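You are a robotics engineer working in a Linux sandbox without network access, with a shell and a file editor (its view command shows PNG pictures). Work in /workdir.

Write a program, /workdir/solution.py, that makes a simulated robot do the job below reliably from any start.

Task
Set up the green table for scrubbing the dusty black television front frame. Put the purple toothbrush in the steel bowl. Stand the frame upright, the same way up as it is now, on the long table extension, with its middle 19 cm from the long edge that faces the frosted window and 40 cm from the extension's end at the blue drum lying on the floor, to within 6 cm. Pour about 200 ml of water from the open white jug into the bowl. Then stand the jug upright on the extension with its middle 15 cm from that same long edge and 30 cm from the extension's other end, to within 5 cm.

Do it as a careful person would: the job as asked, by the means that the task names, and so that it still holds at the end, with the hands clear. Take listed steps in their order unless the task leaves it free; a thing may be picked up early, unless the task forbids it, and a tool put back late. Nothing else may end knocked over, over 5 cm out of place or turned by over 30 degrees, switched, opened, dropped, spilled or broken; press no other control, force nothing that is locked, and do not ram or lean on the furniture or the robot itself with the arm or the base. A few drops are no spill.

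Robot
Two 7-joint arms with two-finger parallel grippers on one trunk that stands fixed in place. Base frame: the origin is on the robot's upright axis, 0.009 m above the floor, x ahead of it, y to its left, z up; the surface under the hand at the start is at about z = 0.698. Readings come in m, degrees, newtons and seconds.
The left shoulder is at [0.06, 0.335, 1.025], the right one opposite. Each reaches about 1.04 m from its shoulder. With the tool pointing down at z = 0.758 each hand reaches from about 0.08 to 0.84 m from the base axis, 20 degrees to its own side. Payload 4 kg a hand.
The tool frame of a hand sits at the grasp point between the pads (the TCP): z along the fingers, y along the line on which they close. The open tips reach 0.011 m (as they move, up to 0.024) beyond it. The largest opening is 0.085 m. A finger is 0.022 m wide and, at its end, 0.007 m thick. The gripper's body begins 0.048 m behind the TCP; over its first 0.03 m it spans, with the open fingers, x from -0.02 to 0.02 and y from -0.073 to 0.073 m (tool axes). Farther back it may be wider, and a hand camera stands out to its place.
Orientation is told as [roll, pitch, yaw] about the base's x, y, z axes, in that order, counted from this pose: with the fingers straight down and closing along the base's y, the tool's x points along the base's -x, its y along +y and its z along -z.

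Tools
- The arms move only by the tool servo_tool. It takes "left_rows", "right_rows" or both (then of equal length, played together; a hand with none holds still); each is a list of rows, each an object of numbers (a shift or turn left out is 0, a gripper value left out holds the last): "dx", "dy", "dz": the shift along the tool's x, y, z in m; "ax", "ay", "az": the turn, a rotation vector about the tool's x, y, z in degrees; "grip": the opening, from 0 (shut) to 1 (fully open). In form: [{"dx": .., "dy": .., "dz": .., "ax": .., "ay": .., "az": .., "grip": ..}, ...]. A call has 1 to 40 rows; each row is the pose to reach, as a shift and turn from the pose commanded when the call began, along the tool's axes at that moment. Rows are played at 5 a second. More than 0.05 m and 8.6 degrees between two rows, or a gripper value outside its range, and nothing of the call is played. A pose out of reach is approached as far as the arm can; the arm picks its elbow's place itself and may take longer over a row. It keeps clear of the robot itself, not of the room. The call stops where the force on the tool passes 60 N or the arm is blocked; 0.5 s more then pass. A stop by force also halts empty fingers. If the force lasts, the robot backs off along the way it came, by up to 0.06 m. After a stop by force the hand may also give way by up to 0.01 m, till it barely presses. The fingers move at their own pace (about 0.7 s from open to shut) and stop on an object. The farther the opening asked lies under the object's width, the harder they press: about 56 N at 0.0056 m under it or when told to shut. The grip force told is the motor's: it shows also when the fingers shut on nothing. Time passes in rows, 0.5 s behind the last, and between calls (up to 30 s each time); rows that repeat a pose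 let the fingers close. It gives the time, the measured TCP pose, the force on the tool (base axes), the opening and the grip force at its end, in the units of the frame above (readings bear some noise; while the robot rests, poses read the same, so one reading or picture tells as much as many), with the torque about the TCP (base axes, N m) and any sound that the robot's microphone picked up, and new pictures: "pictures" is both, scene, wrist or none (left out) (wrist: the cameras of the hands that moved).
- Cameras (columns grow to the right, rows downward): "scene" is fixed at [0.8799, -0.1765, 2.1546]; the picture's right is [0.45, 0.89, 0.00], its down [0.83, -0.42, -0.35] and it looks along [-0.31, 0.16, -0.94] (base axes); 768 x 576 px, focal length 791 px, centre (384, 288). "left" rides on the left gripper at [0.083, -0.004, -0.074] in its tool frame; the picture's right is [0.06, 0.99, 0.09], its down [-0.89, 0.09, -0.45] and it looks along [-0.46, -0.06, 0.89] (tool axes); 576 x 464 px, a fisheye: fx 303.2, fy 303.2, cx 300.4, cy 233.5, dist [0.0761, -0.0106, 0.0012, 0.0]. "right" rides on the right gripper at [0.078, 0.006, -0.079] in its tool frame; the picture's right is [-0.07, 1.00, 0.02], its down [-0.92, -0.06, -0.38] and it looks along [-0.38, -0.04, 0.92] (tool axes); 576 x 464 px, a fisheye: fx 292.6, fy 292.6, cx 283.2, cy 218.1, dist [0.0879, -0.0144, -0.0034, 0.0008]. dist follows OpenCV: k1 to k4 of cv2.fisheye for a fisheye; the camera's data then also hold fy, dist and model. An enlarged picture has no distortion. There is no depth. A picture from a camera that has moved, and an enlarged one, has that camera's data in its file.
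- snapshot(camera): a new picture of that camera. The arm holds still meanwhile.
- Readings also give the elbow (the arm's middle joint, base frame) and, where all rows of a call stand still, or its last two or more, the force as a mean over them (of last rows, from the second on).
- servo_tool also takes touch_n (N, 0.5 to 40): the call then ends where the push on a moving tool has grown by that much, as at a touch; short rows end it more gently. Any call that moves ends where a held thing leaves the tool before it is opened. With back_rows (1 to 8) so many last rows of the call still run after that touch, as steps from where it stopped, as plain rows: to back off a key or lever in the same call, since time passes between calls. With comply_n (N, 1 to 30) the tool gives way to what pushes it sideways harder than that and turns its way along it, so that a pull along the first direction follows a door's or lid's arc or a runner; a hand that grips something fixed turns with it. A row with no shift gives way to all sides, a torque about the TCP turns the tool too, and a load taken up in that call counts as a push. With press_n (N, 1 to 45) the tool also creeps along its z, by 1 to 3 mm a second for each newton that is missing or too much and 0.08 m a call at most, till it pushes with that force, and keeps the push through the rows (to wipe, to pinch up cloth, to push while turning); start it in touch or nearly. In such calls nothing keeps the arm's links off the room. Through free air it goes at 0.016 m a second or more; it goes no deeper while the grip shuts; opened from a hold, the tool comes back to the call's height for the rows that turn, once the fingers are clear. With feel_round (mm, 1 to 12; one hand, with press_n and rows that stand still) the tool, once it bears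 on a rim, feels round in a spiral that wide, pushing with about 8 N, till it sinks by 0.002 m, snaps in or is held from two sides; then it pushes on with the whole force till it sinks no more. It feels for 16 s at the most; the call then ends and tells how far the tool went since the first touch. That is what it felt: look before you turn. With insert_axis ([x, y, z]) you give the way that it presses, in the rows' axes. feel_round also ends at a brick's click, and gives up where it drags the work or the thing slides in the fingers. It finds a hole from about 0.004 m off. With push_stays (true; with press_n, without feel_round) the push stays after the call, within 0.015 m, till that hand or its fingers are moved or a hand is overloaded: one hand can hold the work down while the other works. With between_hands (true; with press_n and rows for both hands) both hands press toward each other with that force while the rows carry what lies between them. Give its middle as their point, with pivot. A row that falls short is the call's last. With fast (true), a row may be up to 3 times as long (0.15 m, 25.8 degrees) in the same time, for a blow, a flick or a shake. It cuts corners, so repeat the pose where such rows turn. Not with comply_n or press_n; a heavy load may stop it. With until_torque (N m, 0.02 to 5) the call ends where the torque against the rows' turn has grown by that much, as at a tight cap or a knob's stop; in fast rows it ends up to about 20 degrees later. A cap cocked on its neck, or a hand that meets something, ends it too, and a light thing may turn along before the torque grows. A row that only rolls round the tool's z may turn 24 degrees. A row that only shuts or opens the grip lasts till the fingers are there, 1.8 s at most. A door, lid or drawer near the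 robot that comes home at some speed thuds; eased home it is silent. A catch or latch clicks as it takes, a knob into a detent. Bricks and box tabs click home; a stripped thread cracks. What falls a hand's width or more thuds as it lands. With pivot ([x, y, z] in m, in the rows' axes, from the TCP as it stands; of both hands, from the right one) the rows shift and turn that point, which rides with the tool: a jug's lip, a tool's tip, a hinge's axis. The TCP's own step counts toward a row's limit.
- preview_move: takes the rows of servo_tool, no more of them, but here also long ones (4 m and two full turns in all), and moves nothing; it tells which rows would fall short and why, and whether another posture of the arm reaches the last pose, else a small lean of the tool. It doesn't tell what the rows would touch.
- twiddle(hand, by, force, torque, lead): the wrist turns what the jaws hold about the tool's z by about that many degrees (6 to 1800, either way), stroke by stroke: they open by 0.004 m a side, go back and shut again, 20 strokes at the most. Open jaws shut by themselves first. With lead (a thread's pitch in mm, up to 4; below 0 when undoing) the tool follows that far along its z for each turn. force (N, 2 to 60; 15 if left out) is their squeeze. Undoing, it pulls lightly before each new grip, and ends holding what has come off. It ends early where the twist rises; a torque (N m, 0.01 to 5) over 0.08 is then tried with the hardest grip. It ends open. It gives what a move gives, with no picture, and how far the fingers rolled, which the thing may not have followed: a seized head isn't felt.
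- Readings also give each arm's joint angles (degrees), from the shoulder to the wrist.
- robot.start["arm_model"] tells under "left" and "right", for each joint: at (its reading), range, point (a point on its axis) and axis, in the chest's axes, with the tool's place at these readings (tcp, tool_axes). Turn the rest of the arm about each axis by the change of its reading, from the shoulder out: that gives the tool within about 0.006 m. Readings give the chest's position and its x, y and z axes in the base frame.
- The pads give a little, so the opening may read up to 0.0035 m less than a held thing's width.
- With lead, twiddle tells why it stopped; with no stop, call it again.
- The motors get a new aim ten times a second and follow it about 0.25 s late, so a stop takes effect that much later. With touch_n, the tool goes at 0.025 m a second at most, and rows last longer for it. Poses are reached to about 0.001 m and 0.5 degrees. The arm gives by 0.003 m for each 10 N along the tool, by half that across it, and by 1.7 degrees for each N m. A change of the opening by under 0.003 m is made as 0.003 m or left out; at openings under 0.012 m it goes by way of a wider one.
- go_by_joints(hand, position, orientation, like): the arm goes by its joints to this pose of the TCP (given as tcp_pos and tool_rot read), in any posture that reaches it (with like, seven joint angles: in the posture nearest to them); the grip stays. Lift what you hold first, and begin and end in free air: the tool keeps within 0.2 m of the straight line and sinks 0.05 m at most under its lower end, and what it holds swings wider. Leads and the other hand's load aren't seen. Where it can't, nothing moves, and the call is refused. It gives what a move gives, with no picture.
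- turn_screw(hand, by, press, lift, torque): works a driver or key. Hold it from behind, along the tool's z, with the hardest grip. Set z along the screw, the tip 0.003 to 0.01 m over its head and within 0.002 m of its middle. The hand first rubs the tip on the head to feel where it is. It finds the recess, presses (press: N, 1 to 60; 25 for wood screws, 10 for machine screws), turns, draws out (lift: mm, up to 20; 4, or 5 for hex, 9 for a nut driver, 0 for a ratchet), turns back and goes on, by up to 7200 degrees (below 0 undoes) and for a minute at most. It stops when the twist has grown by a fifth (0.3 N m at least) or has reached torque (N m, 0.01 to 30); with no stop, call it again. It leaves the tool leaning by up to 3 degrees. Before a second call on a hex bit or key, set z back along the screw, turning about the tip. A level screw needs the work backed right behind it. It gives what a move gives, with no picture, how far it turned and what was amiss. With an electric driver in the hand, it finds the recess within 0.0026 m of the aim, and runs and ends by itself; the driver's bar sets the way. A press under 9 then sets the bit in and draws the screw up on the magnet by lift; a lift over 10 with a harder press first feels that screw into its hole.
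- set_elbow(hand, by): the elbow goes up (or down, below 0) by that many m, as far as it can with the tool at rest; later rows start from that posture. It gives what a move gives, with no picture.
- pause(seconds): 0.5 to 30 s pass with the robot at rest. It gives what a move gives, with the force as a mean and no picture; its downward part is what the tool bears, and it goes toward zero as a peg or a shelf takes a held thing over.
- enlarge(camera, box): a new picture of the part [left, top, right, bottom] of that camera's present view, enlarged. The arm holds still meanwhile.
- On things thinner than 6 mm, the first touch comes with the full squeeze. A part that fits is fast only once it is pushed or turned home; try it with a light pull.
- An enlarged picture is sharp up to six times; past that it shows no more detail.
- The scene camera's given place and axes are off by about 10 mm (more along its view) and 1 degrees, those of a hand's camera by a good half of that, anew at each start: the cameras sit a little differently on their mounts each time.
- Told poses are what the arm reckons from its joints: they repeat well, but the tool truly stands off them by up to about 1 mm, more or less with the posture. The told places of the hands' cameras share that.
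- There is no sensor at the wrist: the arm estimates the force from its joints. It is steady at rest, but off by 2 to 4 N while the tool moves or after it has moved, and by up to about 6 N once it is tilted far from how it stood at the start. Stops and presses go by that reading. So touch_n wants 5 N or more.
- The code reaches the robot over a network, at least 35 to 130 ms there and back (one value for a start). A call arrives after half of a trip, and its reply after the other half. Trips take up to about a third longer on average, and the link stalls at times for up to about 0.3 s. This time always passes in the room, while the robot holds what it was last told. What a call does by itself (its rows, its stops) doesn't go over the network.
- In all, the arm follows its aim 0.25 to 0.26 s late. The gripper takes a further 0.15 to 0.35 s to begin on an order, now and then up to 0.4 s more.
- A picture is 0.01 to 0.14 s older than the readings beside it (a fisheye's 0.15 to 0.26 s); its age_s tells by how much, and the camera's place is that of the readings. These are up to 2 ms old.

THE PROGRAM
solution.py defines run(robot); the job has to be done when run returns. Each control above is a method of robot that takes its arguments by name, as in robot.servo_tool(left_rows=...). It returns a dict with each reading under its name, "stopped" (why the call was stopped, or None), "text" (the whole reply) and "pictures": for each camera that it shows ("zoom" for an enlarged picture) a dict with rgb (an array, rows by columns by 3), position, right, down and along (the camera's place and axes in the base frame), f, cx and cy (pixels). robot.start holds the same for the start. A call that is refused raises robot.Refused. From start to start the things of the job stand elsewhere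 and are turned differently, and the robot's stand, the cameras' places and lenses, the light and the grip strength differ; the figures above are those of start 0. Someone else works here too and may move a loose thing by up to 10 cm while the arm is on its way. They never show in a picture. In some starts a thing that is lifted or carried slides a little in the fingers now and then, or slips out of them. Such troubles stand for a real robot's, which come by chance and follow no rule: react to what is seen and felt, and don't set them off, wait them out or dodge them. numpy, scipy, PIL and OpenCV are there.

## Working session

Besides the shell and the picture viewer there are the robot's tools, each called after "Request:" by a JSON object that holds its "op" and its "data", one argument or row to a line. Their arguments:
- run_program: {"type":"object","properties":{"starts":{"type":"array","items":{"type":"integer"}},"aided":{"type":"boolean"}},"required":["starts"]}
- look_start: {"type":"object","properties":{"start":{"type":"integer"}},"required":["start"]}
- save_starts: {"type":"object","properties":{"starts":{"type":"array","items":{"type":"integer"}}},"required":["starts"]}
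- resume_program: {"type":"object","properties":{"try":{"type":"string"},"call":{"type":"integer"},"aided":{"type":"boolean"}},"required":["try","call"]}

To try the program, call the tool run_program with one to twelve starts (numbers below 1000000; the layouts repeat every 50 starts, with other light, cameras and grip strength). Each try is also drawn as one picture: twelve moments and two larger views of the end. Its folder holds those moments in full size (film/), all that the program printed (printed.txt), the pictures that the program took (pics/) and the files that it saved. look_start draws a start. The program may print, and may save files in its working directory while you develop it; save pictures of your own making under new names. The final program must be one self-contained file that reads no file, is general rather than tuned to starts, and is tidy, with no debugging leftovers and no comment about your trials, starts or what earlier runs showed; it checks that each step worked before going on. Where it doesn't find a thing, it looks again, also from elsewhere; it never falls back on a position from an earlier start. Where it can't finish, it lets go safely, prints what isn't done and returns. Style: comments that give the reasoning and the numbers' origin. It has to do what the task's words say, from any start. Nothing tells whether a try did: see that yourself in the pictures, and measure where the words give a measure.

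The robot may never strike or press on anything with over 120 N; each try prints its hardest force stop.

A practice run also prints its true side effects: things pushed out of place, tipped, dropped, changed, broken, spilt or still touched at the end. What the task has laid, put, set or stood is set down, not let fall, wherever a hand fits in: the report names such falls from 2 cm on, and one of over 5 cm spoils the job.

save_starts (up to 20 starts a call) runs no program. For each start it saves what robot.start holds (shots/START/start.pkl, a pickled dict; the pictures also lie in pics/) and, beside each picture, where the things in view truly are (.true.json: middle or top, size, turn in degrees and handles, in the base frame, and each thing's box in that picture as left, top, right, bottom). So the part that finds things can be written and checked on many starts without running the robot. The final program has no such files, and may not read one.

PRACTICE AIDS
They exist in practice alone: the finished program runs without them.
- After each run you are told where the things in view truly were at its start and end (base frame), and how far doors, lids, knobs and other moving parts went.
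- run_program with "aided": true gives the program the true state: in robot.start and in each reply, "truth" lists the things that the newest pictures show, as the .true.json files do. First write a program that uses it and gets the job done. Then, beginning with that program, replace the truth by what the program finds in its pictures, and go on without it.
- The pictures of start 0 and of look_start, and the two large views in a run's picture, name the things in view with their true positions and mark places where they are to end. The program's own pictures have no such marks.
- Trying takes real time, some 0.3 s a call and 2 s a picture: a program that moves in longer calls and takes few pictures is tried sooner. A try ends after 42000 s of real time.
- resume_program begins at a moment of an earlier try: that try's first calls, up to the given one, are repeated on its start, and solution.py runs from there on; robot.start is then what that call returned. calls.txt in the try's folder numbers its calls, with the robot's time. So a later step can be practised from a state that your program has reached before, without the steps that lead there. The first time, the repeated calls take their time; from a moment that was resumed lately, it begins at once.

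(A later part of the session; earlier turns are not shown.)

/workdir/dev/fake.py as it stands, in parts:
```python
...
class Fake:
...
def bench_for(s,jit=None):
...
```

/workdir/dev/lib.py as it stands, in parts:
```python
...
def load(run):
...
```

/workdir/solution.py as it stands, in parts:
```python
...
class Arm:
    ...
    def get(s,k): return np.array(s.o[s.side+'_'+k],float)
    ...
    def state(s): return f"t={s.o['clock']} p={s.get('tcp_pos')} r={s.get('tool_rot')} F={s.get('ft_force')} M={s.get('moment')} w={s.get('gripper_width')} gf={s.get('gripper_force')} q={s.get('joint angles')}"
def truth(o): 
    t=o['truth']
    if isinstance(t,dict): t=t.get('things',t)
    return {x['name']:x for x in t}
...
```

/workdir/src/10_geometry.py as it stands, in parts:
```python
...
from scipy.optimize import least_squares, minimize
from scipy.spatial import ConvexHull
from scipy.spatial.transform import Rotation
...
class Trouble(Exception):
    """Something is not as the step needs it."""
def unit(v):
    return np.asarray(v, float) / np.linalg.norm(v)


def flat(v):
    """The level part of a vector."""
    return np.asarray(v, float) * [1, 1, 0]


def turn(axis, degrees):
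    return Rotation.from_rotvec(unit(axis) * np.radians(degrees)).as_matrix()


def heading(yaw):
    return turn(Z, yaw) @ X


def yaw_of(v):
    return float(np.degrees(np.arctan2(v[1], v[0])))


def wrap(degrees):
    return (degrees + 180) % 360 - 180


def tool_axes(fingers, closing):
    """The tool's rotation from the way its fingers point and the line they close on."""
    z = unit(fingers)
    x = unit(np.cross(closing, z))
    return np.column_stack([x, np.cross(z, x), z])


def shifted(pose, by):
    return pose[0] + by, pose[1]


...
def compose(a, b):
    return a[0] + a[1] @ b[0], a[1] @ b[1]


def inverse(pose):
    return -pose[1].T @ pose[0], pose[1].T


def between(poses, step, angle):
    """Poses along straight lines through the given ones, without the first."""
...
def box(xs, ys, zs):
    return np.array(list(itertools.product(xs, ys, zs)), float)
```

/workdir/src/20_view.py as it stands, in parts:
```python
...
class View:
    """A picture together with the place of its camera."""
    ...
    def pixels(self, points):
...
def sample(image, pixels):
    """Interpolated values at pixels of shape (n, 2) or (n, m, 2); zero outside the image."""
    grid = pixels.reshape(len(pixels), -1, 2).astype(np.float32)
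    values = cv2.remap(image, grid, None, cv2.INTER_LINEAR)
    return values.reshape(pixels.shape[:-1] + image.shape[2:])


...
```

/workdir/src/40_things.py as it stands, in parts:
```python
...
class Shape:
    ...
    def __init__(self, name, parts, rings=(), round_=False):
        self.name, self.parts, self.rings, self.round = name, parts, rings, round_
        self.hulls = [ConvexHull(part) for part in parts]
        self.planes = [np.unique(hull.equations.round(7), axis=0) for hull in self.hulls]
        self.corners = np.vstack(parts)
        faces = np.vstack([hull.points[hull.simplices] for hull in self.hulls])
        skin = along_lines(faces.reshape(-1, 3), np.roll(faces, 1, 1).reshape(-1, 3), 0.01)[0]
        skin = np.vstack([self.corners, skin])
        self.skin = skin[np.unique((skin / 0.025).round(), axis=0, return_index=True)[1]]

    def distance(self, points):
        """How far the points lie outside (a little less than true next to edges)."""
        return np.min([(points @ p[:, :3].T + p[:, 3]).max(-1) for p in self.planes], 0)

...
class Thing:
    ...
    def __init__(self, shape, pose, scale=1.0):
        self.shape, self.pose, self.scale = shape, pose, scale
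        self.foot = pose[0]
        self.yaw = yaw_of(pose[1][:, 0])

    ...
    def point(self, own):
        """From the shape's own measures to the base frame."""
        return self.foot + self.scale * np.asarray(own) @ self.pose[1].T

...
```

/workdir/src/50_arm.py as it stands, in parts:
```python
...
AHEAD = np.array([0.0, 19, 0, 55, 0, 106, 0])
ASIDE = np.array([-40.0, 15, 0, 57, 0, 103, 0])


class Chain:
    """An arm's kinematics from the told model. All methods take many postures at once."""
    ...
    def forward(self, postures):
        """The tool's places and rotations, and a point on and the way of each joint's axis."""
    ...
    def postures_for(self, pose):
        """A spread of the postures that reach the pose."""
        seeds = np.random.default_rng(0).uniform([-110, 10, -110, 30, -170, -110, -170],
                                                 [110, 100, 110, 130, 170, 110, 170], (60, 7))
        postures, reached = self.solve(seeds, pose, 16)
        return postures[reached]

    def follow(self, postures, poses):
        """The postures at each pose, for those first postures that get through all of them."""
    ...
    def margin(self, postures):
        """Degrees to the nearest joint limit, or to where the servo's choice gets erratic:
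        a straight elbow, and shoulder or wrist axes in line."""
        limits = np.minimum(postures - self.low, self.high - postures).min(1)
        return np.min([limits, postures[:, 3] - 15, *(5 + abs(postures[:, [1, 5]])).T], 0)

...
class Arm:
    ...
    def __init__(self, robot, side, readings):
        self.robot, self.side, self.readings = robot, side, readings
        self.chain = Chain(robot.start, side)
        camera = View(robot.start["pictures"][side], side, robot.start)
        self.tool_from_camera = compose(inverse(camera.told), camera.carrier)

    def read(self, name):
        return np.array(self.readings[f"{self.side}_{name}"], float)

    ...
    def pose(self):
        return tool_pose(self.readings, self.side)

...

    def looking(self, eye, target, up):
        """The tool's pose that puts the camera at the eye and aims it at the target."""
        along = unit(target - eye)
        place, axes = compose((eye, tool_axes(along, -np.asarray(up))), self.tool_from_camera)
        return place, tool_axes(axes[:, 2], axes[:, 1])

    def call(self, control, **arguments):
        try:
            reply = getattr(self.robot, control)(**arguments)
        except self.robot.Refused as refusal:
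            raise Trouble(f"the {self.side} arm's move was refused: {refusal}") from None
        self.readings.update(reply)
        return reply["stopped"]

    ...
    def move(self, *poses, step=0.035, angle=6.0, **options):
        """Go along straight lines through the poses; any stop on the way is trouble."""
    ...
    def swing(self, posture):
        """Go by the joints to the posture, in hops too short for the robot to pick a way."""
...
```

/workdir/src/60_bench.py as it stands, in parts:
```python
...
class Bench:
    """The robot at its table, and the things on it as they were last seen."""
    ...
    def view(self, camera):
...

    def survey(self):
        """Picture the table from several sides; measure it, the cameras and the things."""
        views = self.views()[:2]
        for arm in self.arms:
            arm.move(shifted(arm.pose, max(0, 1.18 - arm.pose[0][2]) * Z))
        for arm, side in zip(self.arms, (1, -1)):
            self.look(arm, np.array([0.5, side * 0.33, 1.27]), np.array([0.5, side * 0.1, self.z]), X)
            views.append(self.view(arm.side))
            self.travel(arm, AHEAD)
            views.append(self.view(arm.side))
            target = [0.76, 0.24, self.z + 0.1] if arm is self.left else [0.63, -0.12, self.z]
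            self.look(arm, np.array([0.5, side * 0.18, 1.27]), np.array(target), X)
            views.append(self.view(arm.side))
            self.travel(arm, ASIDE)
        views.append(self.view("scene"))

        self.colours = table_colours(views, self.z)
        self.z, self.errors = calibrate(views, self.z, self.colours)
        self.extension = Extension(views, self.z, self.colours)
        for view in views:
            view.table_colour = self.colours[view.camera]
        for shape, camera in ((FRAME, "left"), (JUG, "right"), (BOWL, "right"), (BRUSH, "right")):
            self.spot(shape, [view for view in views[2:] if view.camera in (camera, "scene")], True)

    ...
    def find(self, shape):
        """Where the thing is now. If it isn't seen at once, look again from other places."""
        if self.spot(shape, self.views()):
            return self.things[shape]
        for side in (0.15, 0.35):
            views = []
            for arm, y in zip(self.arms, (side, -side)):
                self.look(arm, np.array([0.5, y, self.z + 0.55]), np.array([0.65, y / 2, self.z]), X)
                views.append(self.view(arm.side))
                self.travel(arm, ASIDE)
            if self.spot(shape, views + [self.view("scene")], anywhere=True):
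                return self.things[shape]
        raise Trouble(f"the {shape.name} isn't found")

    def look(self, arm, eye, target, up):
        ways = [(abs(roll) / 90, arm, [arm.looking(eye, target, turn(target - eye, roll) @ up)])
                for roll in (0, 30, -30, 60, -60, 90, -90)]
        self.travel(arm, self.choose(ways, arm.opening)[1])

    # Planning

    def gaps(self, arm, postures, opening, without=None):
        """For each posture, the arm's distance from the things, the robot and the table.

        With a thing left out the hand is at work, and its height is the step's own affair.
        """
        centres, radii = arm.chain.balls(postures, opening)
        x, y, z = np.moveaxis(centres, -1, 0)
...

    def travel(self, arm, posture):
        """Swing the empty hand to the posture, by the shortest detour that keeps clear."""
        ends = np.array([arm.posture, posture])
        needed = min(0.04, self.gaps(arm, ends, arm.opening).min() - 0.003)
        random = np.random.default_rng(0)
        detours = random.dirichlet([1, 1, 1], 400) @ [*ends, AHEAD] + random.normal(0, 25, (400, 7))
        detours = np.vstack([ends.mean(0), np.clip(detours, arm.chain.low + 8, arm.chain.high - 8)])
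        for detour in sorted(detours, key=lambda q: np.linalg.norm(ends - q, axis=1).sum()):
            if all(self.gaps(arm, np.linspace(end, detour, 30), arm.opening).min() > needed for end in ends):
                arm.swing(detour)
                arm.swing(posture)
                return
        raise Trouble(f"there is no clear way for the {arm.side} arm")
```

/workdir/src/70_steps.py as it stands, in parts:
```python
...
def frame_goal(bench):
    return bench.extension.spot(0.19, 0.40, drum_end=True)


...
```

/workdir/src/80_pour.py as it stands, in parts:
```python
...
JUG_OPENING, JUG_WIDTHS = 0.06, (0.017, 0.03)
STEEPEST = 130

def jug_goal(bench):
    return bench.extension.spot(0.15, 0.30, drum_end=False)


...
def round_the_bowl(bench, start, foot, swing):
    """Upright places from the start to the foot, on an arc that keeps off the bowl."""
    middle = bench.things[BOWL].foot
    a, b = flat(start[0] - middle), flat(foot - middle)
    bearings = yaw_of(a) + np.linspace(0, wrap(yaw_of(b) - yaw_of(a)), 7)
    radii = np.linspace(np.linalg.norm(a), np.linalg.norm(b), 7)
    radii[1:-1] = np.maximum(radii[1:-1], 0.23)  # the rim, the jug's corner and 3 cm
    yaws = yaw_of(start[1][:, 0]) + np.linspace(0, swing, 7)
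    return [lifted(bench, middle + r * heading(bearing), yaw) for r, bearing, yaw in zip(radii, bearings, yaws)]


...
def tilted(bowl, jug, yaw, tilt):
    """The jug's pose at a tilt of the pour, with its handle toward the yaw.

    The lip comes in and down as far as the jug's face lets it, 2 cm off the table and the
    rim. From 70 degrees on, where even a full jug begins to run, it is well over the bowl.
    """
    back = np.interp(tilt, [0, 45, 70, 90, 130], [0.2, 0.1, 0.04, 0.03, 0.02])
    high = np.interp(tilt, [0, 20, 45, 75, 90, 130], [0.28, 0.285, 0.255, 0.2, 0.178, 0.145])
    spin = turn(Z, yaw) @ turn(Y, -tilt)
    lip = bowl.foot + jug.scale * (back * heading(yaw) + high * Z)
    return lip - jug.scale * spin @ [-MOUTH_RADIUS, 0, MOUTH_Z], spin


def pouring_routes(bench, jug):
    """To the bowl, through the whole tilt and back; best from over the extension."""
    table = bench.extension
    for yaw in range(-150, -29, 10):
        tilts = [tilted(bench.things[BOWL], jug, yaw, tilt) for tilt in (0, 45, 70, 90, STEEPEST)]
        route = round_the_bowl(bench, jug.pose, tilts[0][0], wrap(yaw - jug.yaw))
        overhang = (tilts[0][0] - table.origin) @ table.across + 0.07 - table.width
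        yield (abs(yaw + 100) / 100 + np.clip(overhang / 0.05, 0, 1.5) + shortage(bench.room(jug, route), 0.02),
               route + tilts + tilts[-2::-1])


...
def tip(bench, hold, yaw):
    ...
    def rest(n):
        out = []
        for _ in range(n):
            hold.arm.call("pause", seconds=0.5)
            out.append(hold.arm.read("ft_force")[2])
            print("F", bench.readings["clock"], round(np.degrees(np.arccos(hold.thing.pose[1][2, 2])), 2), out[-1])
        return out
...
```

```bash
cd /workdir && cat > /tmp/d.py <<'E'
__name__='x'
exec(open('dev/fake.py').read())
for s in (0,15,25,5,10):
  b=bench_for(s); b.things[FRAME]=b.things[FRAME].at((frame_goal(b),turn(Z,yaw_of(-b.extension.along))))
  jug=b.things[JUG]; arm=b.right
  print(s,b.things[BOWL].foot,b.things[FRAME].foot,jug_goal(b))
  for pitch,al in ((15,0),(0,0),(10,-30),(10,-45),(10,-60)):
   res=[]
   R=turn(Z,al); grasp=np.array([0.066,0,0.175]),R@tool_axes(turn(Y,-pitch)@-X,Y)
   for y0 in range(-140,-30,15):
    for y1 in range(y0-15,min(y0+76,0),15):
     poses=[compose(tilted(b.things[BOWL],jug,np.interp(t,[0,90],[y0,y1]),t),grasp) for t in (0,22,45,70,90,128)]
     if y1==y0-15: q=arm.chain.postures_for(poses[0])
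     tr=arm.chain.follow(q,poses[:1]+between(poses,0.05,12))
     if not tr.size: continue
     m=arm.chain.margin(tr.reshape(-1,7)).reshape(len(tr),-1).min(0); g=b.gaps(arm,tr.reshape(-1,7),0.024,JUG).reshape(len(tr),-1).min(0); sc=np.minimum(m,g*500); i=sc.argmax()
     res.append((sc[i],y0,y1,m[i],g[i]*1000))
   res.sort(reverse=True)
   print('  ',pitch,al,sum(r[0]>10 for r in res),*['(%d %d m%.0f g%.0f)'%r[1:] for r in res[:5]])
E
python3 /tmp/d.py
```

```text
0 [ 0.596 -0.142  0.698] [0.4365 0.1847 0.698 ] [ 0.416  -0.3734  0.698 ]
   15 0 0 (-110 -95 m9 g25) (-95 -95 m8 g25) (-125 -95 m8 g25) (-110 -35 m19 g5) (-125 -80 m5 g4)
   0 0 3 (-110 -95 m15 g26) (-95 -95 m13 g26) (-125 -95 m14 g26) (-110 -35 m5 g25) (-110 -110 m5 g39)
   10 -30 8 (-80 -35 m23 g60) (-80 -20 m21 g76) (-110 -35 m20 g60) (-80 -50 m26 g35) (-95 -50 m26 g35)
   10 -45 11 (-80 -5 m25 g93) (-80 -20 m18 g96) (-65 -20 m17 g96) (-80 -50 m17 g51) (-95 -20 m16 g96)
   10 -60 14 (-80 -5 m32 g95) (-65 -5 m31 g95) (-50 -20 m20 g101) (-80 -20 m19 g101) (-65 -20 m19 g101)
15 [ 0.519 -0.211  0.723] [0.4571 0.1482 0.723 ] [ 0.3567 -0.4245  0.723 ]
   15 0 2 (-110 -35 m12 g20) (-95 -35 m11 g20) (-110 -50 m12 g6) (-95 -50 m8 g6) (-125 -50 m27 g6)
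   0 0 5 (-110 -50 m18 g33) (-125 -50 m28 g33) (-110 -35 m11 g42) (-95 -50 m11 g33) (-110 -125 m10 g25)
   10 -30 11 (-80 -65 m22 g42) (-95 -65 m19 g42) (-80 -50 m14 g65) (-95 -50 m13 g65) (-80 -5 m12 g82)
   10 -45 2 (-65 -5 m16 g104) (-80 -5 m15 g104) (-80 -80 m9 g35) (-95 -80 m9 g35) (-95 -95 m9 g17)
   10 -60 3 (-65 -5 m23 g106) (-50 -5 m23 g106) (-80 -5 m23 g106) (-65 -20 m10 g110) (-50 -20 m10 g114)
25 [ 0.732 -0.087  0.711] [0.4719 0.2772 0.711 ] [ 0.4927 -0.3038  0.711 ]
   15 0 0
   0 0 0
   10 -30 9 (-95 -50 m25 g45) (-110 -50 m21 g45) (-95 -65 m37 g32) (-80 -65 m20 g32) (-110 -65 m18 g32)
   10 -45 10 (-95 -35 m30 g110) (-80 -50 m26 g101) (-95 -20 m22 g110) (-95 -50 m22 g74) (-80 -35 m22 g110)
   10 -60 15 (-80 -35 m37 g110) (-80 -50 m34 g114) (-80 -20 m32 g110) (-65 -50 m32 g114) (-95 -20 m32 g110)
5 [ 0.649 -0.295  0.712] [0.4731 0.1162 0.712 ] [ 0.3727 -0.4565  0.712 ]
   15 0 4 (-125 -95 m22 g67) (-125 -80 m21 g39) (-110 -80 m22 g39) (-110 -95 m18 g67) (-125 -65 m22 g19)
   0 0 10 (-140 -80 m28 g60) (-125 -80 m28 g60) (-125 -95 m24 g84) (-140 -95 m21 g84) (-140 -65 m18 g42)
   10 -30 12 (-95 -50 m27 g93) (-95 -65 m27 g45) (-125 -50 m21 g93) (-110 -35 m20 g110) (-110 -50 m20 g93)
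   10 -45 12 (-95 -35 m22 g110) (-110 -35 m22 g110) (-80 -65 m21 g91) (-95 -20 m21 g110) (-80 -50 m20 g116)
   10 -60 21 (-95 -20 m37 g110) (-80 -20 m31 g110) (-95 -35 m25 g110) (-80 -35 m24 g110) (-110 -35 m20 g110)
10 [ 0.544 -0.142  0.724] [0.4126 0.225  0.724 ] [ 0.3929 -0.356   0.724 ]
   15 0 2 (-95 -35 m13 g23) (-110 -35 m22 g23) (-95 -50 m24 g5) (-80 -50 m3 g5) (-125 -50 m5 g5)
   0 0 13 (-110 -50 m27 g42) (-125 -50 m20 g42) (-110 -35 m16 g46) (-125 -65 m20 g32) (-110 -65 m29 g32)
   10 -30 16 (-80 -50 m24 g70) (-65 -50 m23 g70) (-95 -50 m23 g70) (-65 -65 m23 g45) (-80 -65 m23 g45)
   10 -45 12 (-65 -5 m18 g110) (-80 -5 m18 g110) (-80 -65 m12 g65) (-80 -80 m12 g38) (-65 -65 m12 g65)
   10 -60 6 (-65 -5 m24 g110) (-80 -5 m24 g110) (-50 -5 m23 g110) (-65 -20 m12 g110) (-80 -20 m12 g110)
```

```bash
cd /workdir && python3 - <<'E'
p='src/80_pour.py'; s=open(p).read()
i=s.index('    back = np.interp(tilt'); j=s.index('def pouring_routes')
s=s[:i]+'''    back = np.interp(tilt, [0, 45, 70, 90], [0.165, 0.085, 0.035, 0.025])
    high = np.interp(tilt, [0, 20, 45, 70, 90, 110], [0.279, 0.275, 0.23, 0.176, 0.15, 0.13])
    spin = turn(Z, yaw) @ turn(X, -tilt)
    lip = bowl.foot + jug.scale * (back * heading(yaw - 90) + high * Z)
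    return lip - jug.scale * spin @ [0, MOUTH_RADIUS, MOUTH_Z], spin


'''+s[j:]
s=s.replace('STEEPEST = 130','STEEPEST = 120')
s=s.replace('''    radii[1:-1] = np.maximum(radii[1:-1], 0.23)  # the rim, the jug's corner and 3 cm''','''    radii[1:-1] = np.maximum(radii[1:-1], 0.22)  # the rim, the jug's corner and 2 cm''')
open(p,'w').write(s)
E
timeout 550 python3 dev/fake.py
```

```text
 0  -47 | too r c0.4 m29 g29 0s | tel l c0.8 m21 g84 0s | jug r c0.0 m8 g12 0s | jug r c0.0 m8 g12 0s min 8 n57
 1    5 | too r c0.4 m20 g28 0s | tel l c0.6 m18 g92 0s | jug r c0.8 m18 g88 0s | jug r c0.1 m24 g14 0s min 18 n73
 2  -92 | too r c0.4 m26 g28 0s | tel l c0.3 m17 g92 0s | jug r c0.0 m20 g14 0s | jug r c0.0 m20 g14 0s min 16 n59
 3  -63 | too r c1.0 m15 g12 2s | tel l c0.4 m18 g109 0s | jug r c0.1 m12 g14 0s | jug r c0.1 m12 g14 0s min 12 n61
 4 -108 | too r c0.4 m21 g29 0s | tel l c0.2 m18 g41 0s | jug r c0.0 m24 g16 0s | jug r c0.0 m24 g16 0s min 17 n60
 5  160 | too r c0.4 m23 g27 0s | tel l c0.3 m20 g71 0s | jug r c0.5 m15 g94 0s | jug r c0.0 m19 g14 0s !! pour_water there is no clear way for the right arm min 15 n61
 6  -90 | too r c0.4 m16 g31 0s | tel l c0.6 m19 g71 0s | jug r c0.0 m19 g14 0s | jug r c0.0 m19 g14 0s min 16 n59
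 7  -93 | too r c1.0 m25 g17 1s | tel l c0.6 m23 g115 0s | jug r c0.0 m20 g13 0s | jug r c0.0 m20 g13 0s min 20 n59
 8  -22 | too r c1.1 m16 g27 1s | tel l c0.3 m19 g90 0s | jug r c0.4 m19 g89 0s | jug r c0.0 m25 g14 0s min 16 n72
 9   87 | too r c0.4 m21 g28 0s | tel l c0.5 m23 g100 0s | jug r c0.7 m19 g88 0s | jug r c0.0 m22 g14 0s min 20 n75
10  -74 | too r c0.4 m31 g36 0s | tel l c0.6 m16 g77 0s | jug r c0.1 m19 g14 0s | jug r c0.1 m19 g14 0s min 16 n59
11   78 | too l c1.8 m19 g31 1s | tel l c0.8 m21 g50 0s | jug r c0.7 m19 g86 0s | jug r c0.1 m22 g12 0s min 19 n76
12   -2 | too r c0.4 m16 g25 0s | tel l c0.6 m20 g98 0s | jug r c1.0 m28 g69 0s | jug r c0.1 m23 g16 0s min 16 n72
13 -173 | too r c0.4 m27 g31 0s | tel l c0.3 m16 g86 0s | jug r c0.6 m20 g89 0s !! pour_water there is no clear way for the right arm min 16 n42
14  172 | too r c0.1 m19 g32 0s | tel l c0.5 m20 g54 0s | jug r c0.4 m14 g73 0s | jug r c0.0 m23 g12 0s !! pour_water there is no clear way for the right arm min 16 n59
15   -5 | too r c0.1 m21 g31 0s | tel l c0.6 m23 g53 0s !! pour_water there is no clear way for the arm min 21 n41
16 -174 | too r c0.4 m23 g29 0s | tel l c0.4 m18 g101 0s | jug r c0.3 m20 g111 0s | jug r c0.0 m26 g12 0s min 16 n73
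17  -49 | too r c0.1 m14 g31 0s | tel l c0.6 m20 g75 0s | jug r c0.0 m5 g12 0s | jug r c0.0 m5 g12 0s min 5 n59
18  179 | too r c1.0 m21 g16 1s | tel l c0.5 m24 g98 0s | jug r c0.3 m21 g113 0s | jug r c0.0 m33 g14 0s min 21 n73
19  -88 | too r c1.0 m31 g16 2s | tel l c0.6 m21 g106 0s | jug r c0.1 m21 g14 0s | jug r c0.1 m21 g14 0s min 21 n59
20  176 | too r c0.4 m19 g26 0s | tel l c0.3 m19 g79 0s | jug r c0.4 m11 g115 0s | jug r c0.0 m32 g16 0s min 13 n74
21    3 | too r c1.0 m22 g16 1s | tel l c0.5 m24 g109 0s | jug r c0.5 m19 g83 0s | jug r c0.0 m20 g16 0s min 21 n71
22  -93 | too r c0.4 m30 g36 0s | tel l c0.6 m24 g74 0s | jug r c0.0 m23 g14 0s | jug r c0.0 m23 g14 0s min 23 n59
23  -93 | too r c0.4 m33 g35 0s | tel l c0.6 m22 g76 0s | jug r c0.0 m22 g13 0s | jug r c0.0 m22 g13 0s min 22 n58
24  -82 | too r c1.0 m33 g14 1s | tel l c0.6 m21 g107 0s | jug r c0.0 m18 g16 0s | jug r c0.0 m18 g16 0s min 15 n58
25  178 | too r c1.8 m18 g9 2s | tel l c0.6 m19 g123 0s | jug r c0.3 m18 g113 0s | jug r c0.0 m29 g14 0s min 18 n77
26   96 | too r c0.4 m19 g22 0s | tel l c0.6 m22 g74 0s | jug r c0.5 m20 g86 0s | jug r c0.0 m19 g12 0s min 19 n77
27  -61 | too r c0.8 m11 g27 1s | tel l c0.5 m22 g107 0s | jug r c0.0 m19 g14 0s | jug r c0.0 m19 g14 0s min 13 n60
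28   78 | too r c0.4 m31 g36 0s | tel l c0.6 m19 g70 0s | jug r c3.2 m24 g35 0s | jug r c0.1 m23 g14 0s min 20 n72
29  -35 | too r c0.4 m26 g27 0s | tel l c0.6 m19 g83 0s | jug r c0.0 m5 g14 0s | jug r c0.0 m5 g14 0s min 5 n59
```

```bash
cd /workdir && python3 - <<'E'
p='src/40_things.py'; s=open(p).read()
s=s.replace('''        self.planes = [np.unique(hull.equations.round(7), axis=0) for hull in self.hulls]
''','''        # Planes that touch the edges and corners keep the distance true next to those.
        bevels = np.array([unit(v) for v in box(*[(-1, 0, 1)] * 3) if v.any()])
        self.planes = [np.unique(np.vstack([hull.equations, np.c_[bevels, -(hull.points @ bevels.T).max(0)]])
                                 .round(7), axis=0) for hull in self.hulls]
''')
s=s.replace('''"""How far the points lie outside (a little less than true next to edges)."""''','''"""How far the points lie outside."""''')
open(p,'w').write(s)
p='src/60_bench.py'; s=open(p).read()
i=s.index('    def travel(')
s=s[:i]+'''    def travel(self, arm, posture):
        """Swing the empty hand to the posture, by the shortest clear way through a net of
        postures. A link of the net is only tried, and cut if need be, once a way uses it."""
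        ends = np.array([arm.posture, posture])
        random = np.random.default_rng(0)
        net = random.dirichlet([0.5] * 3, 300) @ [*ends, AHEAD] + random.normal(0, 20, (300, 7))
        net = np.clip(net, arm.chain.low + 8, arm.chain.high - 8)
        net = np.vstack([ends, net[self.gaps(arm, net, arm.opening) > 0.06]])
        needed = np.minimum(0.04, self.gaps(arm, net, arm.opening) - 0.003)
        lengths = np.linalg.norm(net[:, None] - net, axis=2) + 10  # each stop counts 10 degrees
        for _ in range(1500):
            before = dijkstra(lengths, indices=1, return_predecessors=True)[1]
            if before[0] < 0:
                break
            way = [0]
            while way[-1] != 1:
                way.append(before[way[-1]])
            blocked = [(a, b) for a, b in zip(way, way[1:]) if min(needed[a], needed[b]) >
                       self.gaps(arm, np.linspace(net[a], net[b], int(lengths[a, b] / 3)), arm.opening).min()]
            for a, b in blocked:
                lengths[a, b] = lengths[b, a] = 0
            if not blocked:
                for stop in way[1:]:
                    arm.swing(net[stop])
                return
        raise Trouble(f"there is no clear way for the {arm.side} arm")
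'''
open(p,'w').write(s)
p='src/10_geometry.py'; s=open(p).read()
s=s.replace('from scipy.spatial import Conv','from scipy.sparse.csgraph import dijkstra\nfrom scipy.spatial import Conv')
open(p,'w').write(s)
E
time timeout 550 python3 dev/fake.py 5 13 14 15 28
cat > dev/trace.py <<'E'


# ---- development tracing (not part of the final program)
import pickle as _pickle, traceback as _tb, time as _time
np.set_printoptions(suppress=True, linewidth=220, precision=4)
_run = run
def run(robot):
    log = open("log.txt", "w"); kept = []; truth = {}; state = {"n": 0, "clock": 0}
    def note(*a): print("%3d %5.1f" % (state["n"], state["clock"]), *a, file=log, flush=True)
    globals()["note"] = note
    def take_truth(o):
        t = o.get("truth")
        if t:
            for x in (t.get("things", t) if isinstance(t, dict) else t): truth[x["name"].split()[-1]] = dict(x, n=state["n"])
    take_truth(robot.start)
    class Proxy:
        start, Refused = robot.start, robot.Refused
        def __getattr__(self, name):
            def f(**kw):
                state["n"] += 1
                try: o = getattr(robot, name)(**kw)
                except robot.Refused as e:
                    note("REFUSED", name, e); raise
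                state["clock"] = o.get("clock", state["clock"]); take_truth(o)
                side = kw.get("hand") or ("left" if "left_rows" in kw else "right")
                if name in ("snapshot", "enlarge"):
                    p = dict(list(o["pictures"].values())[0]); p["rgb"] = cv2.imencode(".png", np.asarray(p["rgb"], np.uint8))[1]
                    kept.append(dict(n=state["n"], pic=p, cam=kw["camera"], o=state.get("o"), truth=dict(truth)))
                else:
                    state["o"] = {k: v for k, v in o.items() if k not in ("pictures", "text", "truth")}
                    odd = [l[:150] for l in o["text"].splitlines() if any(w in l for w in ("reach", "sound", "heard", "thud"))]
                    note(name[:5], side[0], len(kw.get(side + "_rows", "")), o[side + "_tcp_pos"], "F", o[side + "_ft_force"], "w", o[side + "_gripper_width"], o[side + "_gripper_force"],
                         np.round(o[side + "_joint angles"]).astype(int), ("STOP " + o["stopped"]) if o["stopped"] else "", *odd)
                return o
            return f
    spot, choose, init, _settle = Bench.spot, Bench.choose, Bench.__init__, settle
    def settle_(c, v):
        t, m = _settle(c, v); state["match"] = m; return t, m
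    globals()["settle"] = settle_
    def err(t):
        T = truth.get(t.shape.name.split()[-1])
        if not T: return ""
        c = t.point([0, 0, T["size"][2] / 2 / t.scale])
        return "err %s yaw %.1f tilt %s (n%d)" % (np.round(1000 * (c - T["centre"])), 0 if t.shape.round else wrap(t.yaw - T["yaw"]), T["tilt"], T["n"])
    globals()["err"] = err
    def spot_(self, shape, views, anywhere=False):
        state["match"] = 0; t0 = _time.process_time(); r = spot(self, shape, views, anywhere); t = self.things.get(shape)
        note("SPOT", shape.name, r, "m%.2f" % state["match"], *([t.foot[:2], "%.1f s%.3f" % (t.yaw, t.scale), err(t)] if t else []), "%.1fs" % (_time.process_time() - t0)); return r
    def choose_(self, ways, *a, **k):
        w, q = choose(self, ways, *a, **k); note("WAY", "%.2f" % w[0], w[1].side, q.round()); return w, q
    def init_(self, r): init(self, r); state["bench"] = self
    Bench.spot, Bench.choose, Bench.__init__ = spot_, choose_, init_
    def trouble(self, *a): note("TROUBLE", *a); Exception.__init__(self, *a)
    Trouble.__init__ = trouble
    try: _run(Proxy())
    except Exception: print(_tb.format_exc()[-900:])
    b = state["bench"]
    _pickle.dump(dict(views=kept, z=b.z, errors=b.errors, colours=b.colours, ext=b.extension and vars(b.extension)), open("trace.pkl", "wb"))
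E
cat > b <<'E'
#!/bin/sh
cd /workdir
if [ "$1" = clean ]; then cat src/*.py > solution.py; else cat src/*.py "$@" dev/trace.py > solution.py; fi
python3 -m py_compile solution.py && wc -l solution.py
E
chmod +x b; sed -i 's/print("F", bench/note("FF", bench/' src/80_pour.py; ./b
```

```text
 5  160 | too r c0.4 m20 g41 0s [   5   56  -31   70 -141  -43  -27] | tel l c0.3 m20 g71 0s [ 43  54  10  88 110  67 122] | jug r c0.5 m15 g94 0s [ -43   27 -106  118 -153  -72  -94] | jug r c0.0 m19 g26 0s [-80  79 -67 101   2  73 111] min 15 n77
13 -173 | too r c0.4 m21 g35 0s [   7   57  -31   65 -142  -47  -25] | tel l c0.3 m16 g86 0s [ 32  51  -6  88 118  73 128] | jug r c0.5 m20 g89 0s [ -55   25 -103  113 -155  -74  -49] !! pour_water there is no clear way for the right arm min 16 n44
14  172 | too r c0.1 m19 g33 0s [25 56 10 57 -9 57  2] | tel l c0.3 m20 g54 0s [ 45  52   7  94 110  71 119] | jug r c0.4 m14 g73 0s [ -44   32 -105  117 -148  -75  -81] | jug r c0.0 m23 g26 0s [-83  79 -67 104   3  73 112] min 16 n71
15   -5 | too r c0.1 m18 g38 0s [  11   65  -38   47 -142  -68  -21] | tel l c0.6 m23 g76 0s [ 42  50  10  96 113  67 118] !! pour_water there is no clear way for the arm min 19 n47
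28   78 | too r c0.4 m31 g41 0s [30 55  8 61 -9 44  5] | tel l c0.3 m16 g66 0s [ 39  48   9  99 110  70 117] | jug r c3.2 m24 g35 0s [ -88  -20 -102  105  -21   72   69] | jug r c0.1 m23 g26 0s [-80  77 -65  88   0  86 114] min 15 n69
1367 solution.py
real	0m14.130s
user	0m18.226s
sys	0m0.153s
```

Request:
{"op": "run_program", "data": {
  "starts": [2],
  "aided": true
}}

```text
start 2: the program ran to its end; ended at 130 s after 73 calls; force stops 0; side effects: none; picture: runs/010_start2/film.png
truly, at the start (base frame, m): purple toothbrush middle [0.779, -0.037, 0.726], turned 20.0 degrees; wash bowl middle [0.619, -0.242, 0.763], turned -94.0 degrees; television front frame middle [0.783, 0.188, 0.883], turned -75.0 degrees; table extension top [0.458, -0.092, 0.718], turned -94.0 degrees; water jug middle [0.342, -0.182, 0.852], turned -92.0 degrees
truly, at the end (base frame, m): purple toothbrush middle [0.59, -0.249, 0.779], turned 20.0 degrees; wash bowl middle [0.622, -0.24, 0.763], turned -93.0 degrees; television front frame middle [0.783, 0.188, 0.883], turned -75.0 degrees; table extension top [0.458, -0.092, 0.718], turned -94.0 degrees; water jug middle [0.342, -0.182, 0.852], turned -92.0 degrees; television channel down key middle [0.851, 0.185, 0.742], slid to -0.0 (shut 0.0, open 0.002); television volume up key middle [0.846, 0.203, 0.742], slid to -0.0 (shut 0.0, open 0.002); television channel up key middle [0.856, 0.166, 0.742], slid to -0.0 (shut 0.0, open 0.002); television volume down key middle [0.841, 0.221, 0.742], slid to -0.0 (shut 0.0, open 0.002); television menu key middle [0.836, 0.24, 0.742], slid to -0.0 (shut 0.0, open 0.002); television power key middle [0.831, 0.258, 0.742], slid to -0.0 (shut 0.0,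 open 0.002); small red screwdriver middle [0.943, -0.003, 0.724], turned 28.0 degrees; red yoke wire middle [1.119, 0.158, 0.846]; white yoke wire middle [1.12, 0.164, 0.835]; white connector middle [1.049, 0.152, 0.722], turned -102.0 degrees; green screwdriver middle [1.044, -0.034, 0.731], turned 5.0 degrees
truly, parts that move: pliers handle turns from 0 (shut) to 32 (open) degrees: 0.1 at the start, 0.1 to 0.1 on the way, 0.1 at the end; television channel up key slides from 0 (shut) to 2 (open) mm: -0 at the start, -0 to -0 on the way, -0 at the end; television channel down key slides from 0 (shut) to 2 (open) mm: -0 at the start, -0 to -0 on the way, -0 at the end; television volume up key slides from 0 (shut) to 2 (open) mm: -0 at the start, -0 to -0 on the way, -0 at the end; television volume down key slides from 0 (shut) to 2 (open) mm: -0 at the start, -0 to -0 on the way, -0 at the end; television menu key slides from 0 (shut) to 2 (open) mm: -0 at the start, -0 to -0 on the way, -0 at the end; television power key slides from 0 (shut) to 2 (open) mm: -0 at the start, -0 to -0 on the way, -0 at the end
, match = find_near(self.things[shape], views)
                   ~~~~~~~~~^^^^^^^^^^^^^^^^^^^^^^^^^^^
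  File "solution.py", line 589, in find_near
    return settle(scan(thing, views, 0.12, 0.008, thing.yaw + np.arange(0, 360, 7.5)), views)
                  ~~~~^^^^^^^^^^^^^^^^^^^^^^^^^^^^^^^^^^^^^^^^^^^^^^^^^^^^^^^^^^^^^^^
  File "solution.py", line 536, in scan
    score += np.einsum("ijk,jk->i", view.at(turned.point(own) + offsets, field), directions)
                                    ~~~~~~~^^^^^^^^^^^^^^^^^^^^^^^^^^^^^^^^^^^^
  File "solution.py", line 178, in at
    return sample(self.rgb if image is None else image, self.pixels(points))
  File "solution.py", line 187, in sample
    values = cv2.remap(image, grid, None, cv2.INTER_LINEAR)
cv2.error: OpenCV(4.12.0) /io/opencv/modules/imgproc/src/imgwarp.cpp:1703: error: (-215:Assertion failed) !_map1.empty() in function 'remap'
```

```bash
cd /workdir && cut -c1-200 runs/010_start2/log.txt | grep -v go_by; wc -l src/*
```

```text
  4   1.6 servo l 4 [0.4534, 0.0743, 1.1806] F [0.2, -0.4, -1.1] w 0.0852 0.1 [ 23  24 -18  52   8 104 142] 
  5   3.0 servo r 4 [0.459, -0.2921, 1.1796] F [-0.1, -0.2, -0.9] w 0.0852 0.1 [-38  28 -80  66  29 106 148] 
  5   3.0 WAY 0.00 left [ 67. -17.  62.  96.  -4.  68.  -6.]
 13  17.8 WAY 0.00 left [-54. -21. -65. 111.  -0.  30. -14.]
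 18  28.4 WAY 0.00 right [-109.   15. -113.   96.   -8.   62.   -7.]
 27  46.5 WAY 0.00 right [-68. -27. -62. 101. -38.  54.   7.]
 33  55.4 SPOT television frame True m0.43 [0.784  0.1906] -74.8 s0.996 err [ 1.  3. -0.] yaw 0.2 tilt 0 (n33) 10.0s
 33  55.4 SPOT jug True m0.47 [ 0.3417 -0.1817] -92.0 s1.004 err [-0.  0.  0.] yaw 0.0 tilt 0 (n33) 5.6s
 33  55.4 SPOT bowl True m0.50 [ 0.6193 -0.2387] 0.0 s0.963 err [0. 3. 0.] yaw 0.0 tilt 0 (n33) 0.3s
 33  55.4 SPOT toothbrush True m0.00 [ 0.7788 -0.0374] 20.4 s0.975 err [-0. -0.  0.] yaw 0.4 tilt 0 (n33) 0.6s
 36  55.4 SPOT bowl True m0.56 [ 0.6186 -0.2392] 0.0 s0.956 err [-0.  3.  0.] yaw 0.0 tilt 0 (n36) 0.2s
 39  55.4 SPOT toothbrush True m0.00 [ 0.7788 -0.0359] 20.5 s0.975 err [-0.  1.  0.] yaw 0.5 tilt 0 (n39) 0.5s
 39  55.4 WAY 0.44 right [ 27.  55.   9.  63. -10.  43.   4.]
 42  85.1 servo r 3 [0.7347, -0.0519, 0.829] F [-0.7, 0.8, -0.9] w 0.0852 0.2 [27 55  9 63 -9 43  3] 
 45  85.1 SPOT television frame True m0.47 [0.7843 0.1876] -74.7 s1.003 err [ 1. -0. -0.] yaw 0.3 tilt 0 (n45) 2.8s
 45  85.1 SPOT jug True m0.56 [ 0.3424 -0.1844] -91.6 s1.032 err [ 0. -2.  0.] yaw 0.4 tilt 0 (n45) 1.2s
 45  85.1 SPOT bowl True m0.57 [ 0.6191 -0.2376] 0.0 s0.962 err [0. 4. 0.] yaw 0.0 tilt 0 (n45) 0.0s
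 45  85.1 SPOT toothbrush True m0.00 [ 0.7777 -0.0371] 20.5 s0.980 err [-1. -0.  0.] yaw 0.5 tilt 0 (n45) 0.5s
 46  91.9 servo r 3 [0.7348, -0.0521, 0.829] F [-0.9, 1.5, -1.5] w 0.0316 0.0 [27 55  9 63 -9 43  3] 
 47  93.2 servo r 4 [0.7619, -0.0425, 0.7571] F [-1.7, -0.2, -0.9] w 0.0316 0.1 [ 26  65   8  55 -10  41   4] 
 48  96.2 servo r 19 [0.7621, -0.0424, 0.7442] F [-2.0, 0.1, 1.0] w 0.0316 0.1 [ 26  66   8  55 -10  40   4] STOP stopped in row 12 (right hand): the force on the tool changed by as much as was asked;
 49  97.1 servo r 1 [0.7627, -0.0431, 0.7517] F [-0.7, 0.3, -1.2] w 0.0316 0.0 [ 25  65   8  55 -10  40   4] 
 50  97.8 servo r 1 [0.762, -0.0418, 0.7474] F [-1.7, 0.8, -0.2] w 0.0316 0.0 [ 26  66   8  55 -10  40   4] 
 51  99.6 servo r 3 [0.762, -0.0418, 0.7474] F [-1.6, 0.5, -0.3] w 0.0108 55.9 [ 26  66   8  55 -10  40   4] 
 51  99.6 WAY 0.00 right [ 25.  66.   8.  55. -10.  40.   4.]
 52 103.7 servo r 17 [0.587, -0.2496, 0.8926] F [-1.2, -0.1, 0.4] w 0.0108 55.5 [14 47  8 65 -4 81 14] 
 55 103.7 SPOT bowl True m0.51 [ 0.6187 -0.2392] 0.0 s0.963 err [-0.  3.  0.] yaw 0.0 tilt 0 (n55) 0.3s
 56 105.8 servo r 5 [0.5874, -0.2494, 0.8224] F [-0.3, -0.8, 1.6] w 0.0108 55.8 [14 52 10 69 -5 72 15] 
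 57 108.7 servo r 11 [0.5871, -0.2499, 0.8063] F [-0.9, -0.3, 3.5] w 0.0108 55.9 [14 53  9 70 -5 70 15] 
 58 110.2 servo r 3 [0.5874, -0.2499, 0.8052] F [0.1, 0.2, 1.5] w 0.0324 0.1 [14 53  9 70 -5 70 15] 
 59 111.8 servo r 4 [0.5869, -0.2498, 0.9459] F [-1.0, -0.8, 0.2] w 0.0324 0.1 [14 45  9 60 -4 89 14] 
 65 115.9 SPOT television frame True m0.49 [0.785  0.1875] -74.6 s1.002 err [ 2. -0. -0.] yaw 0.4 tilt 0 (n65) 2.7s
 65 115.9 WAY 0.31 left [ 30.  53.  -7.  90. 118.  76. 126.]
 70 129.4 servo l 3 [0.7725, 0.1679, 1.0336] F [-0.1, 2.2, 1.6] w 0.0852 0.1 [ 31  52  -6  90 117  75 125] 
   90 src/10_geometry.py
  134 src/20_view.py
  135 src/30_table.py
  256 src/40_things.py
  179 src/50_arm.py
  187 src/60_bench.py
  192 src/70_steps.py
  128 src/80_pour.py
    8 src/90_run.py
 1309 total
```

```bash
cd /workdir && python3 - <<'E'
p='src/20_view.py'; s=open(p).read()
s=s.replace('''    grid = pixels.reshape(len(pixels), -1, 2).astype(np.float32)
    values = cv2.remap(image, grid, None, cv2.INTER_LINEAR)
    return values.reshape(pixels.shape[:-1] + image.shape[2:])
''','''    shape = pixels.shape[:-1] + image.shape[2:]
    if not pixels.size:
        return np.zeros(shape)
    grid = pixels.reshape(len(pixels), -1, 2).astype(np.float32)
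    return cv2.remap(image, grid, None, cv2.INTER_LINEAR).reshape(shape)
''')
open(p,'w').write(s)
p='src/50_arm.py'; s=open(p).read()
i=s.index('    def looking('); j=s.index('    def call(')
s=s[:i]+s[j:]
s=s.replace('''        camera = View(robot.start["pictures"][side], side, robot.start)
        self.tool_from_camera = compose(inverse(camera.told), camera.carrier)
''','')
s=s.replace('''ASIDE = np.array([-40.0, 15, 0, 57, 0, 103, 0])
''','''ASIDE = np.array([-40.0, 15, 0, 57, 0, 103, 0])
# From these the camera looks along the extension, down on it, and over it at the main table.
LOOKOUTS = np.array([[10, 19, 0, 58, 0, 103, 90], AHEAD, [15, -15, 0, 115, 0, 25, 0]])
''')
open(p,'w').write(s)
p='src/60_bench.py'; s=open(p).read()
i=s.index('        for arm, side in zip(self.arms, (1, -1))'); j=s.index('        self.colours = table_c')
s=s[:i]+'        views += self.tour(LOOKOUTS)\n'+s[j:]
s=s.replace('''    def survey(self):''','''    def tour(self, lookouts):
        """Views from each hand at the lookouts, and from above once both arms are aside."""
        views = []
        for arm in self.arms:
            for posture in lookouts:
                self.travel(arm, posture)
                views.append(self.view(arm.side))
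            self.travel(arm, ASIDE)
        return views + [self.view("scene")]

    def survey(self):''')
i=s.index('        for side in (0.15, 0.35)'); j=s.index('    # Planning')
s=s[:i]+'''        for inward in (0, 20):
            if self.spot(shape, self.tour(LOOKOUTS + inward * np.eye(7)[0]), anywhere=True):
                return self.things[shape]
        raise Trouble(f"the {shape.name} isn't found")

'''+s[j:]
open(p,'w').write(s)
E
cat > /tmp/d.py <<'E'
__name__='x'
exec(open('dev/fake.py').read())
for s in range(30):
    r=Fake(pickle.load(open(f'shots/{s}/start.pkl','rb'))); b=Bench(r); b.view=lambda c:None
    for arm in b.arms: arm.move(shifted(arm.pose, max(0, 1.18 - arm.pose[0][2]) * Z))
    try: b.tour(LOOKOUTS); print(s,r.n,round(r.minm),end=' | ')
    except Trouble as e: print(s,e)
for a in b.arms:
    p,R=a.chain.forward(LOOKOUTS)[:2]; print(p,R[:,:,0])
E
python3 /tmp/d.py
```

```text
0 19 10 | 1 18 15 | 2 18 11 | 3 18 11 | 4 19 7 | 5 18 10 | 6 19 9 | 7 18 11 | 8 18 14 | 9 19 9 | 10 18 16 | 11 18 16 | 12 22 10 | 13 22 12 | 14 22 12 | 15 19 13 | 16 18 5 | 17 18 11 | 18 18 13 | 19 18 15 | 20 19 15 | 21 18 15 | 22 19 0 | 23 18 10 | 24 18 15 | 25 18 9 | 26 18 15 | 27 18 10 | 28 22 11 | 29 18 14 | [[0.496  0.2519 1.1837]
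 [0.4989 0.3288 1.1997]
 [0.4982 0.2113 1.1991]] [[-0.173  -0.9849 -0.    ]
 [ 1.      0.0006 -0.    ]
 [ 0.5542 -0.1481  0.8191]]
[[ 0.4964 -0.2514  1.1837]
 [ 0.4993 -0.3284  1.1996]
 [ 0.4984 -0.2109  1.199 ]] [[-0.1742  0.9847 -0.    ]
 [ 1.      0.0006 -0.0002]
 [ 0.5541  0.1489  0.819 ]]
```

```bash
cd /workdir && python3 - <<'E'
p='src/60_bench.py'; s=open(p).read()
s=s.replace('''            arm.move(shifted(arm.pose, max(0, 1.18 - arm.pose[0][2]) * Z))
''','''            inward = unit(flat(arm.chain.points[0] - arm.pose[0]))
            arm.move(shifted(arm.pose, max(0, 1.17 - arm.pose[0][2]) * (Z + inward / 2)))
''')
open(p,'w').write(s)
E
./b
```

```text
1354 solution.py
```

Request:
{"op": "run_program", "data": {
  "starts": [2],
  "aided": true
}}

```text
start 2: the program ran to its end; ended at 299 s after 180 calls; force stops 0; side effects: none; picture: runs/011_start2/film.png
truly, at the start (base frame, m): purple toothbrush middle [0.779, -0.037, 0.726], turned 20.0 degrees; wash bowl middle [0.619, -0.242, 0.763], turned -94.0 degrees; television front frame middle [0.783, 0.188, 0.883], turned -75.0 degrees; table extension top [0.458, -0.092, 0.718], turned -94.0 degrees; water jug middle [0.342, -0.182, 0.852], turned -92.0 degrees
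truly, at the end (base frame, m): purple toothbrush middle [0.589, -0.24, 0.779], turned 11.0 degrees; wash bowl middle [0.622, -0.24, 0.763], turned -94.0 degrees; television front frame middle [0.477, 0.144, 0.883], turned -78.0 degrees; table extension top [0.458, -0.092, 0.718], turned -94.0 degrees; water jug middle [0.406, -0.432, 0.852], turned -109.0 degrees
truly, parts that move: pliers handle turns from 0 (shut) to 32 (open) degrees: 0.1 at the start, 0.1 to 0.1 on the way, 0.1 at the end; television channel up key slides from 0 (shut) to 2 (open) mm: -0 at the start, -0 to -0 on the way, -0 at the end; television channel down key slides from 0 (shut) to 2 (open) mm: -0 at the start, -0 to -0 on the way, -0 at the end; television volume up key slides from 0 (shut) to 2 (open) mm: -0 at the start, -0 to -0 on the way, -0 at the end; television volume down key slides from 0 (shut) to 2 (open) mm: -0 at the start, -0 to -0 on the way, -0 at the end; television menu key slides from 0 (shut) to 2 (open) mm: -0 at the start, -0 to -0 on the way, -0 at the end; television power key slides from 0 (shut) to 2 (open) mm: -0 at the start, -0 to -0 on the way, -0 at the end
```

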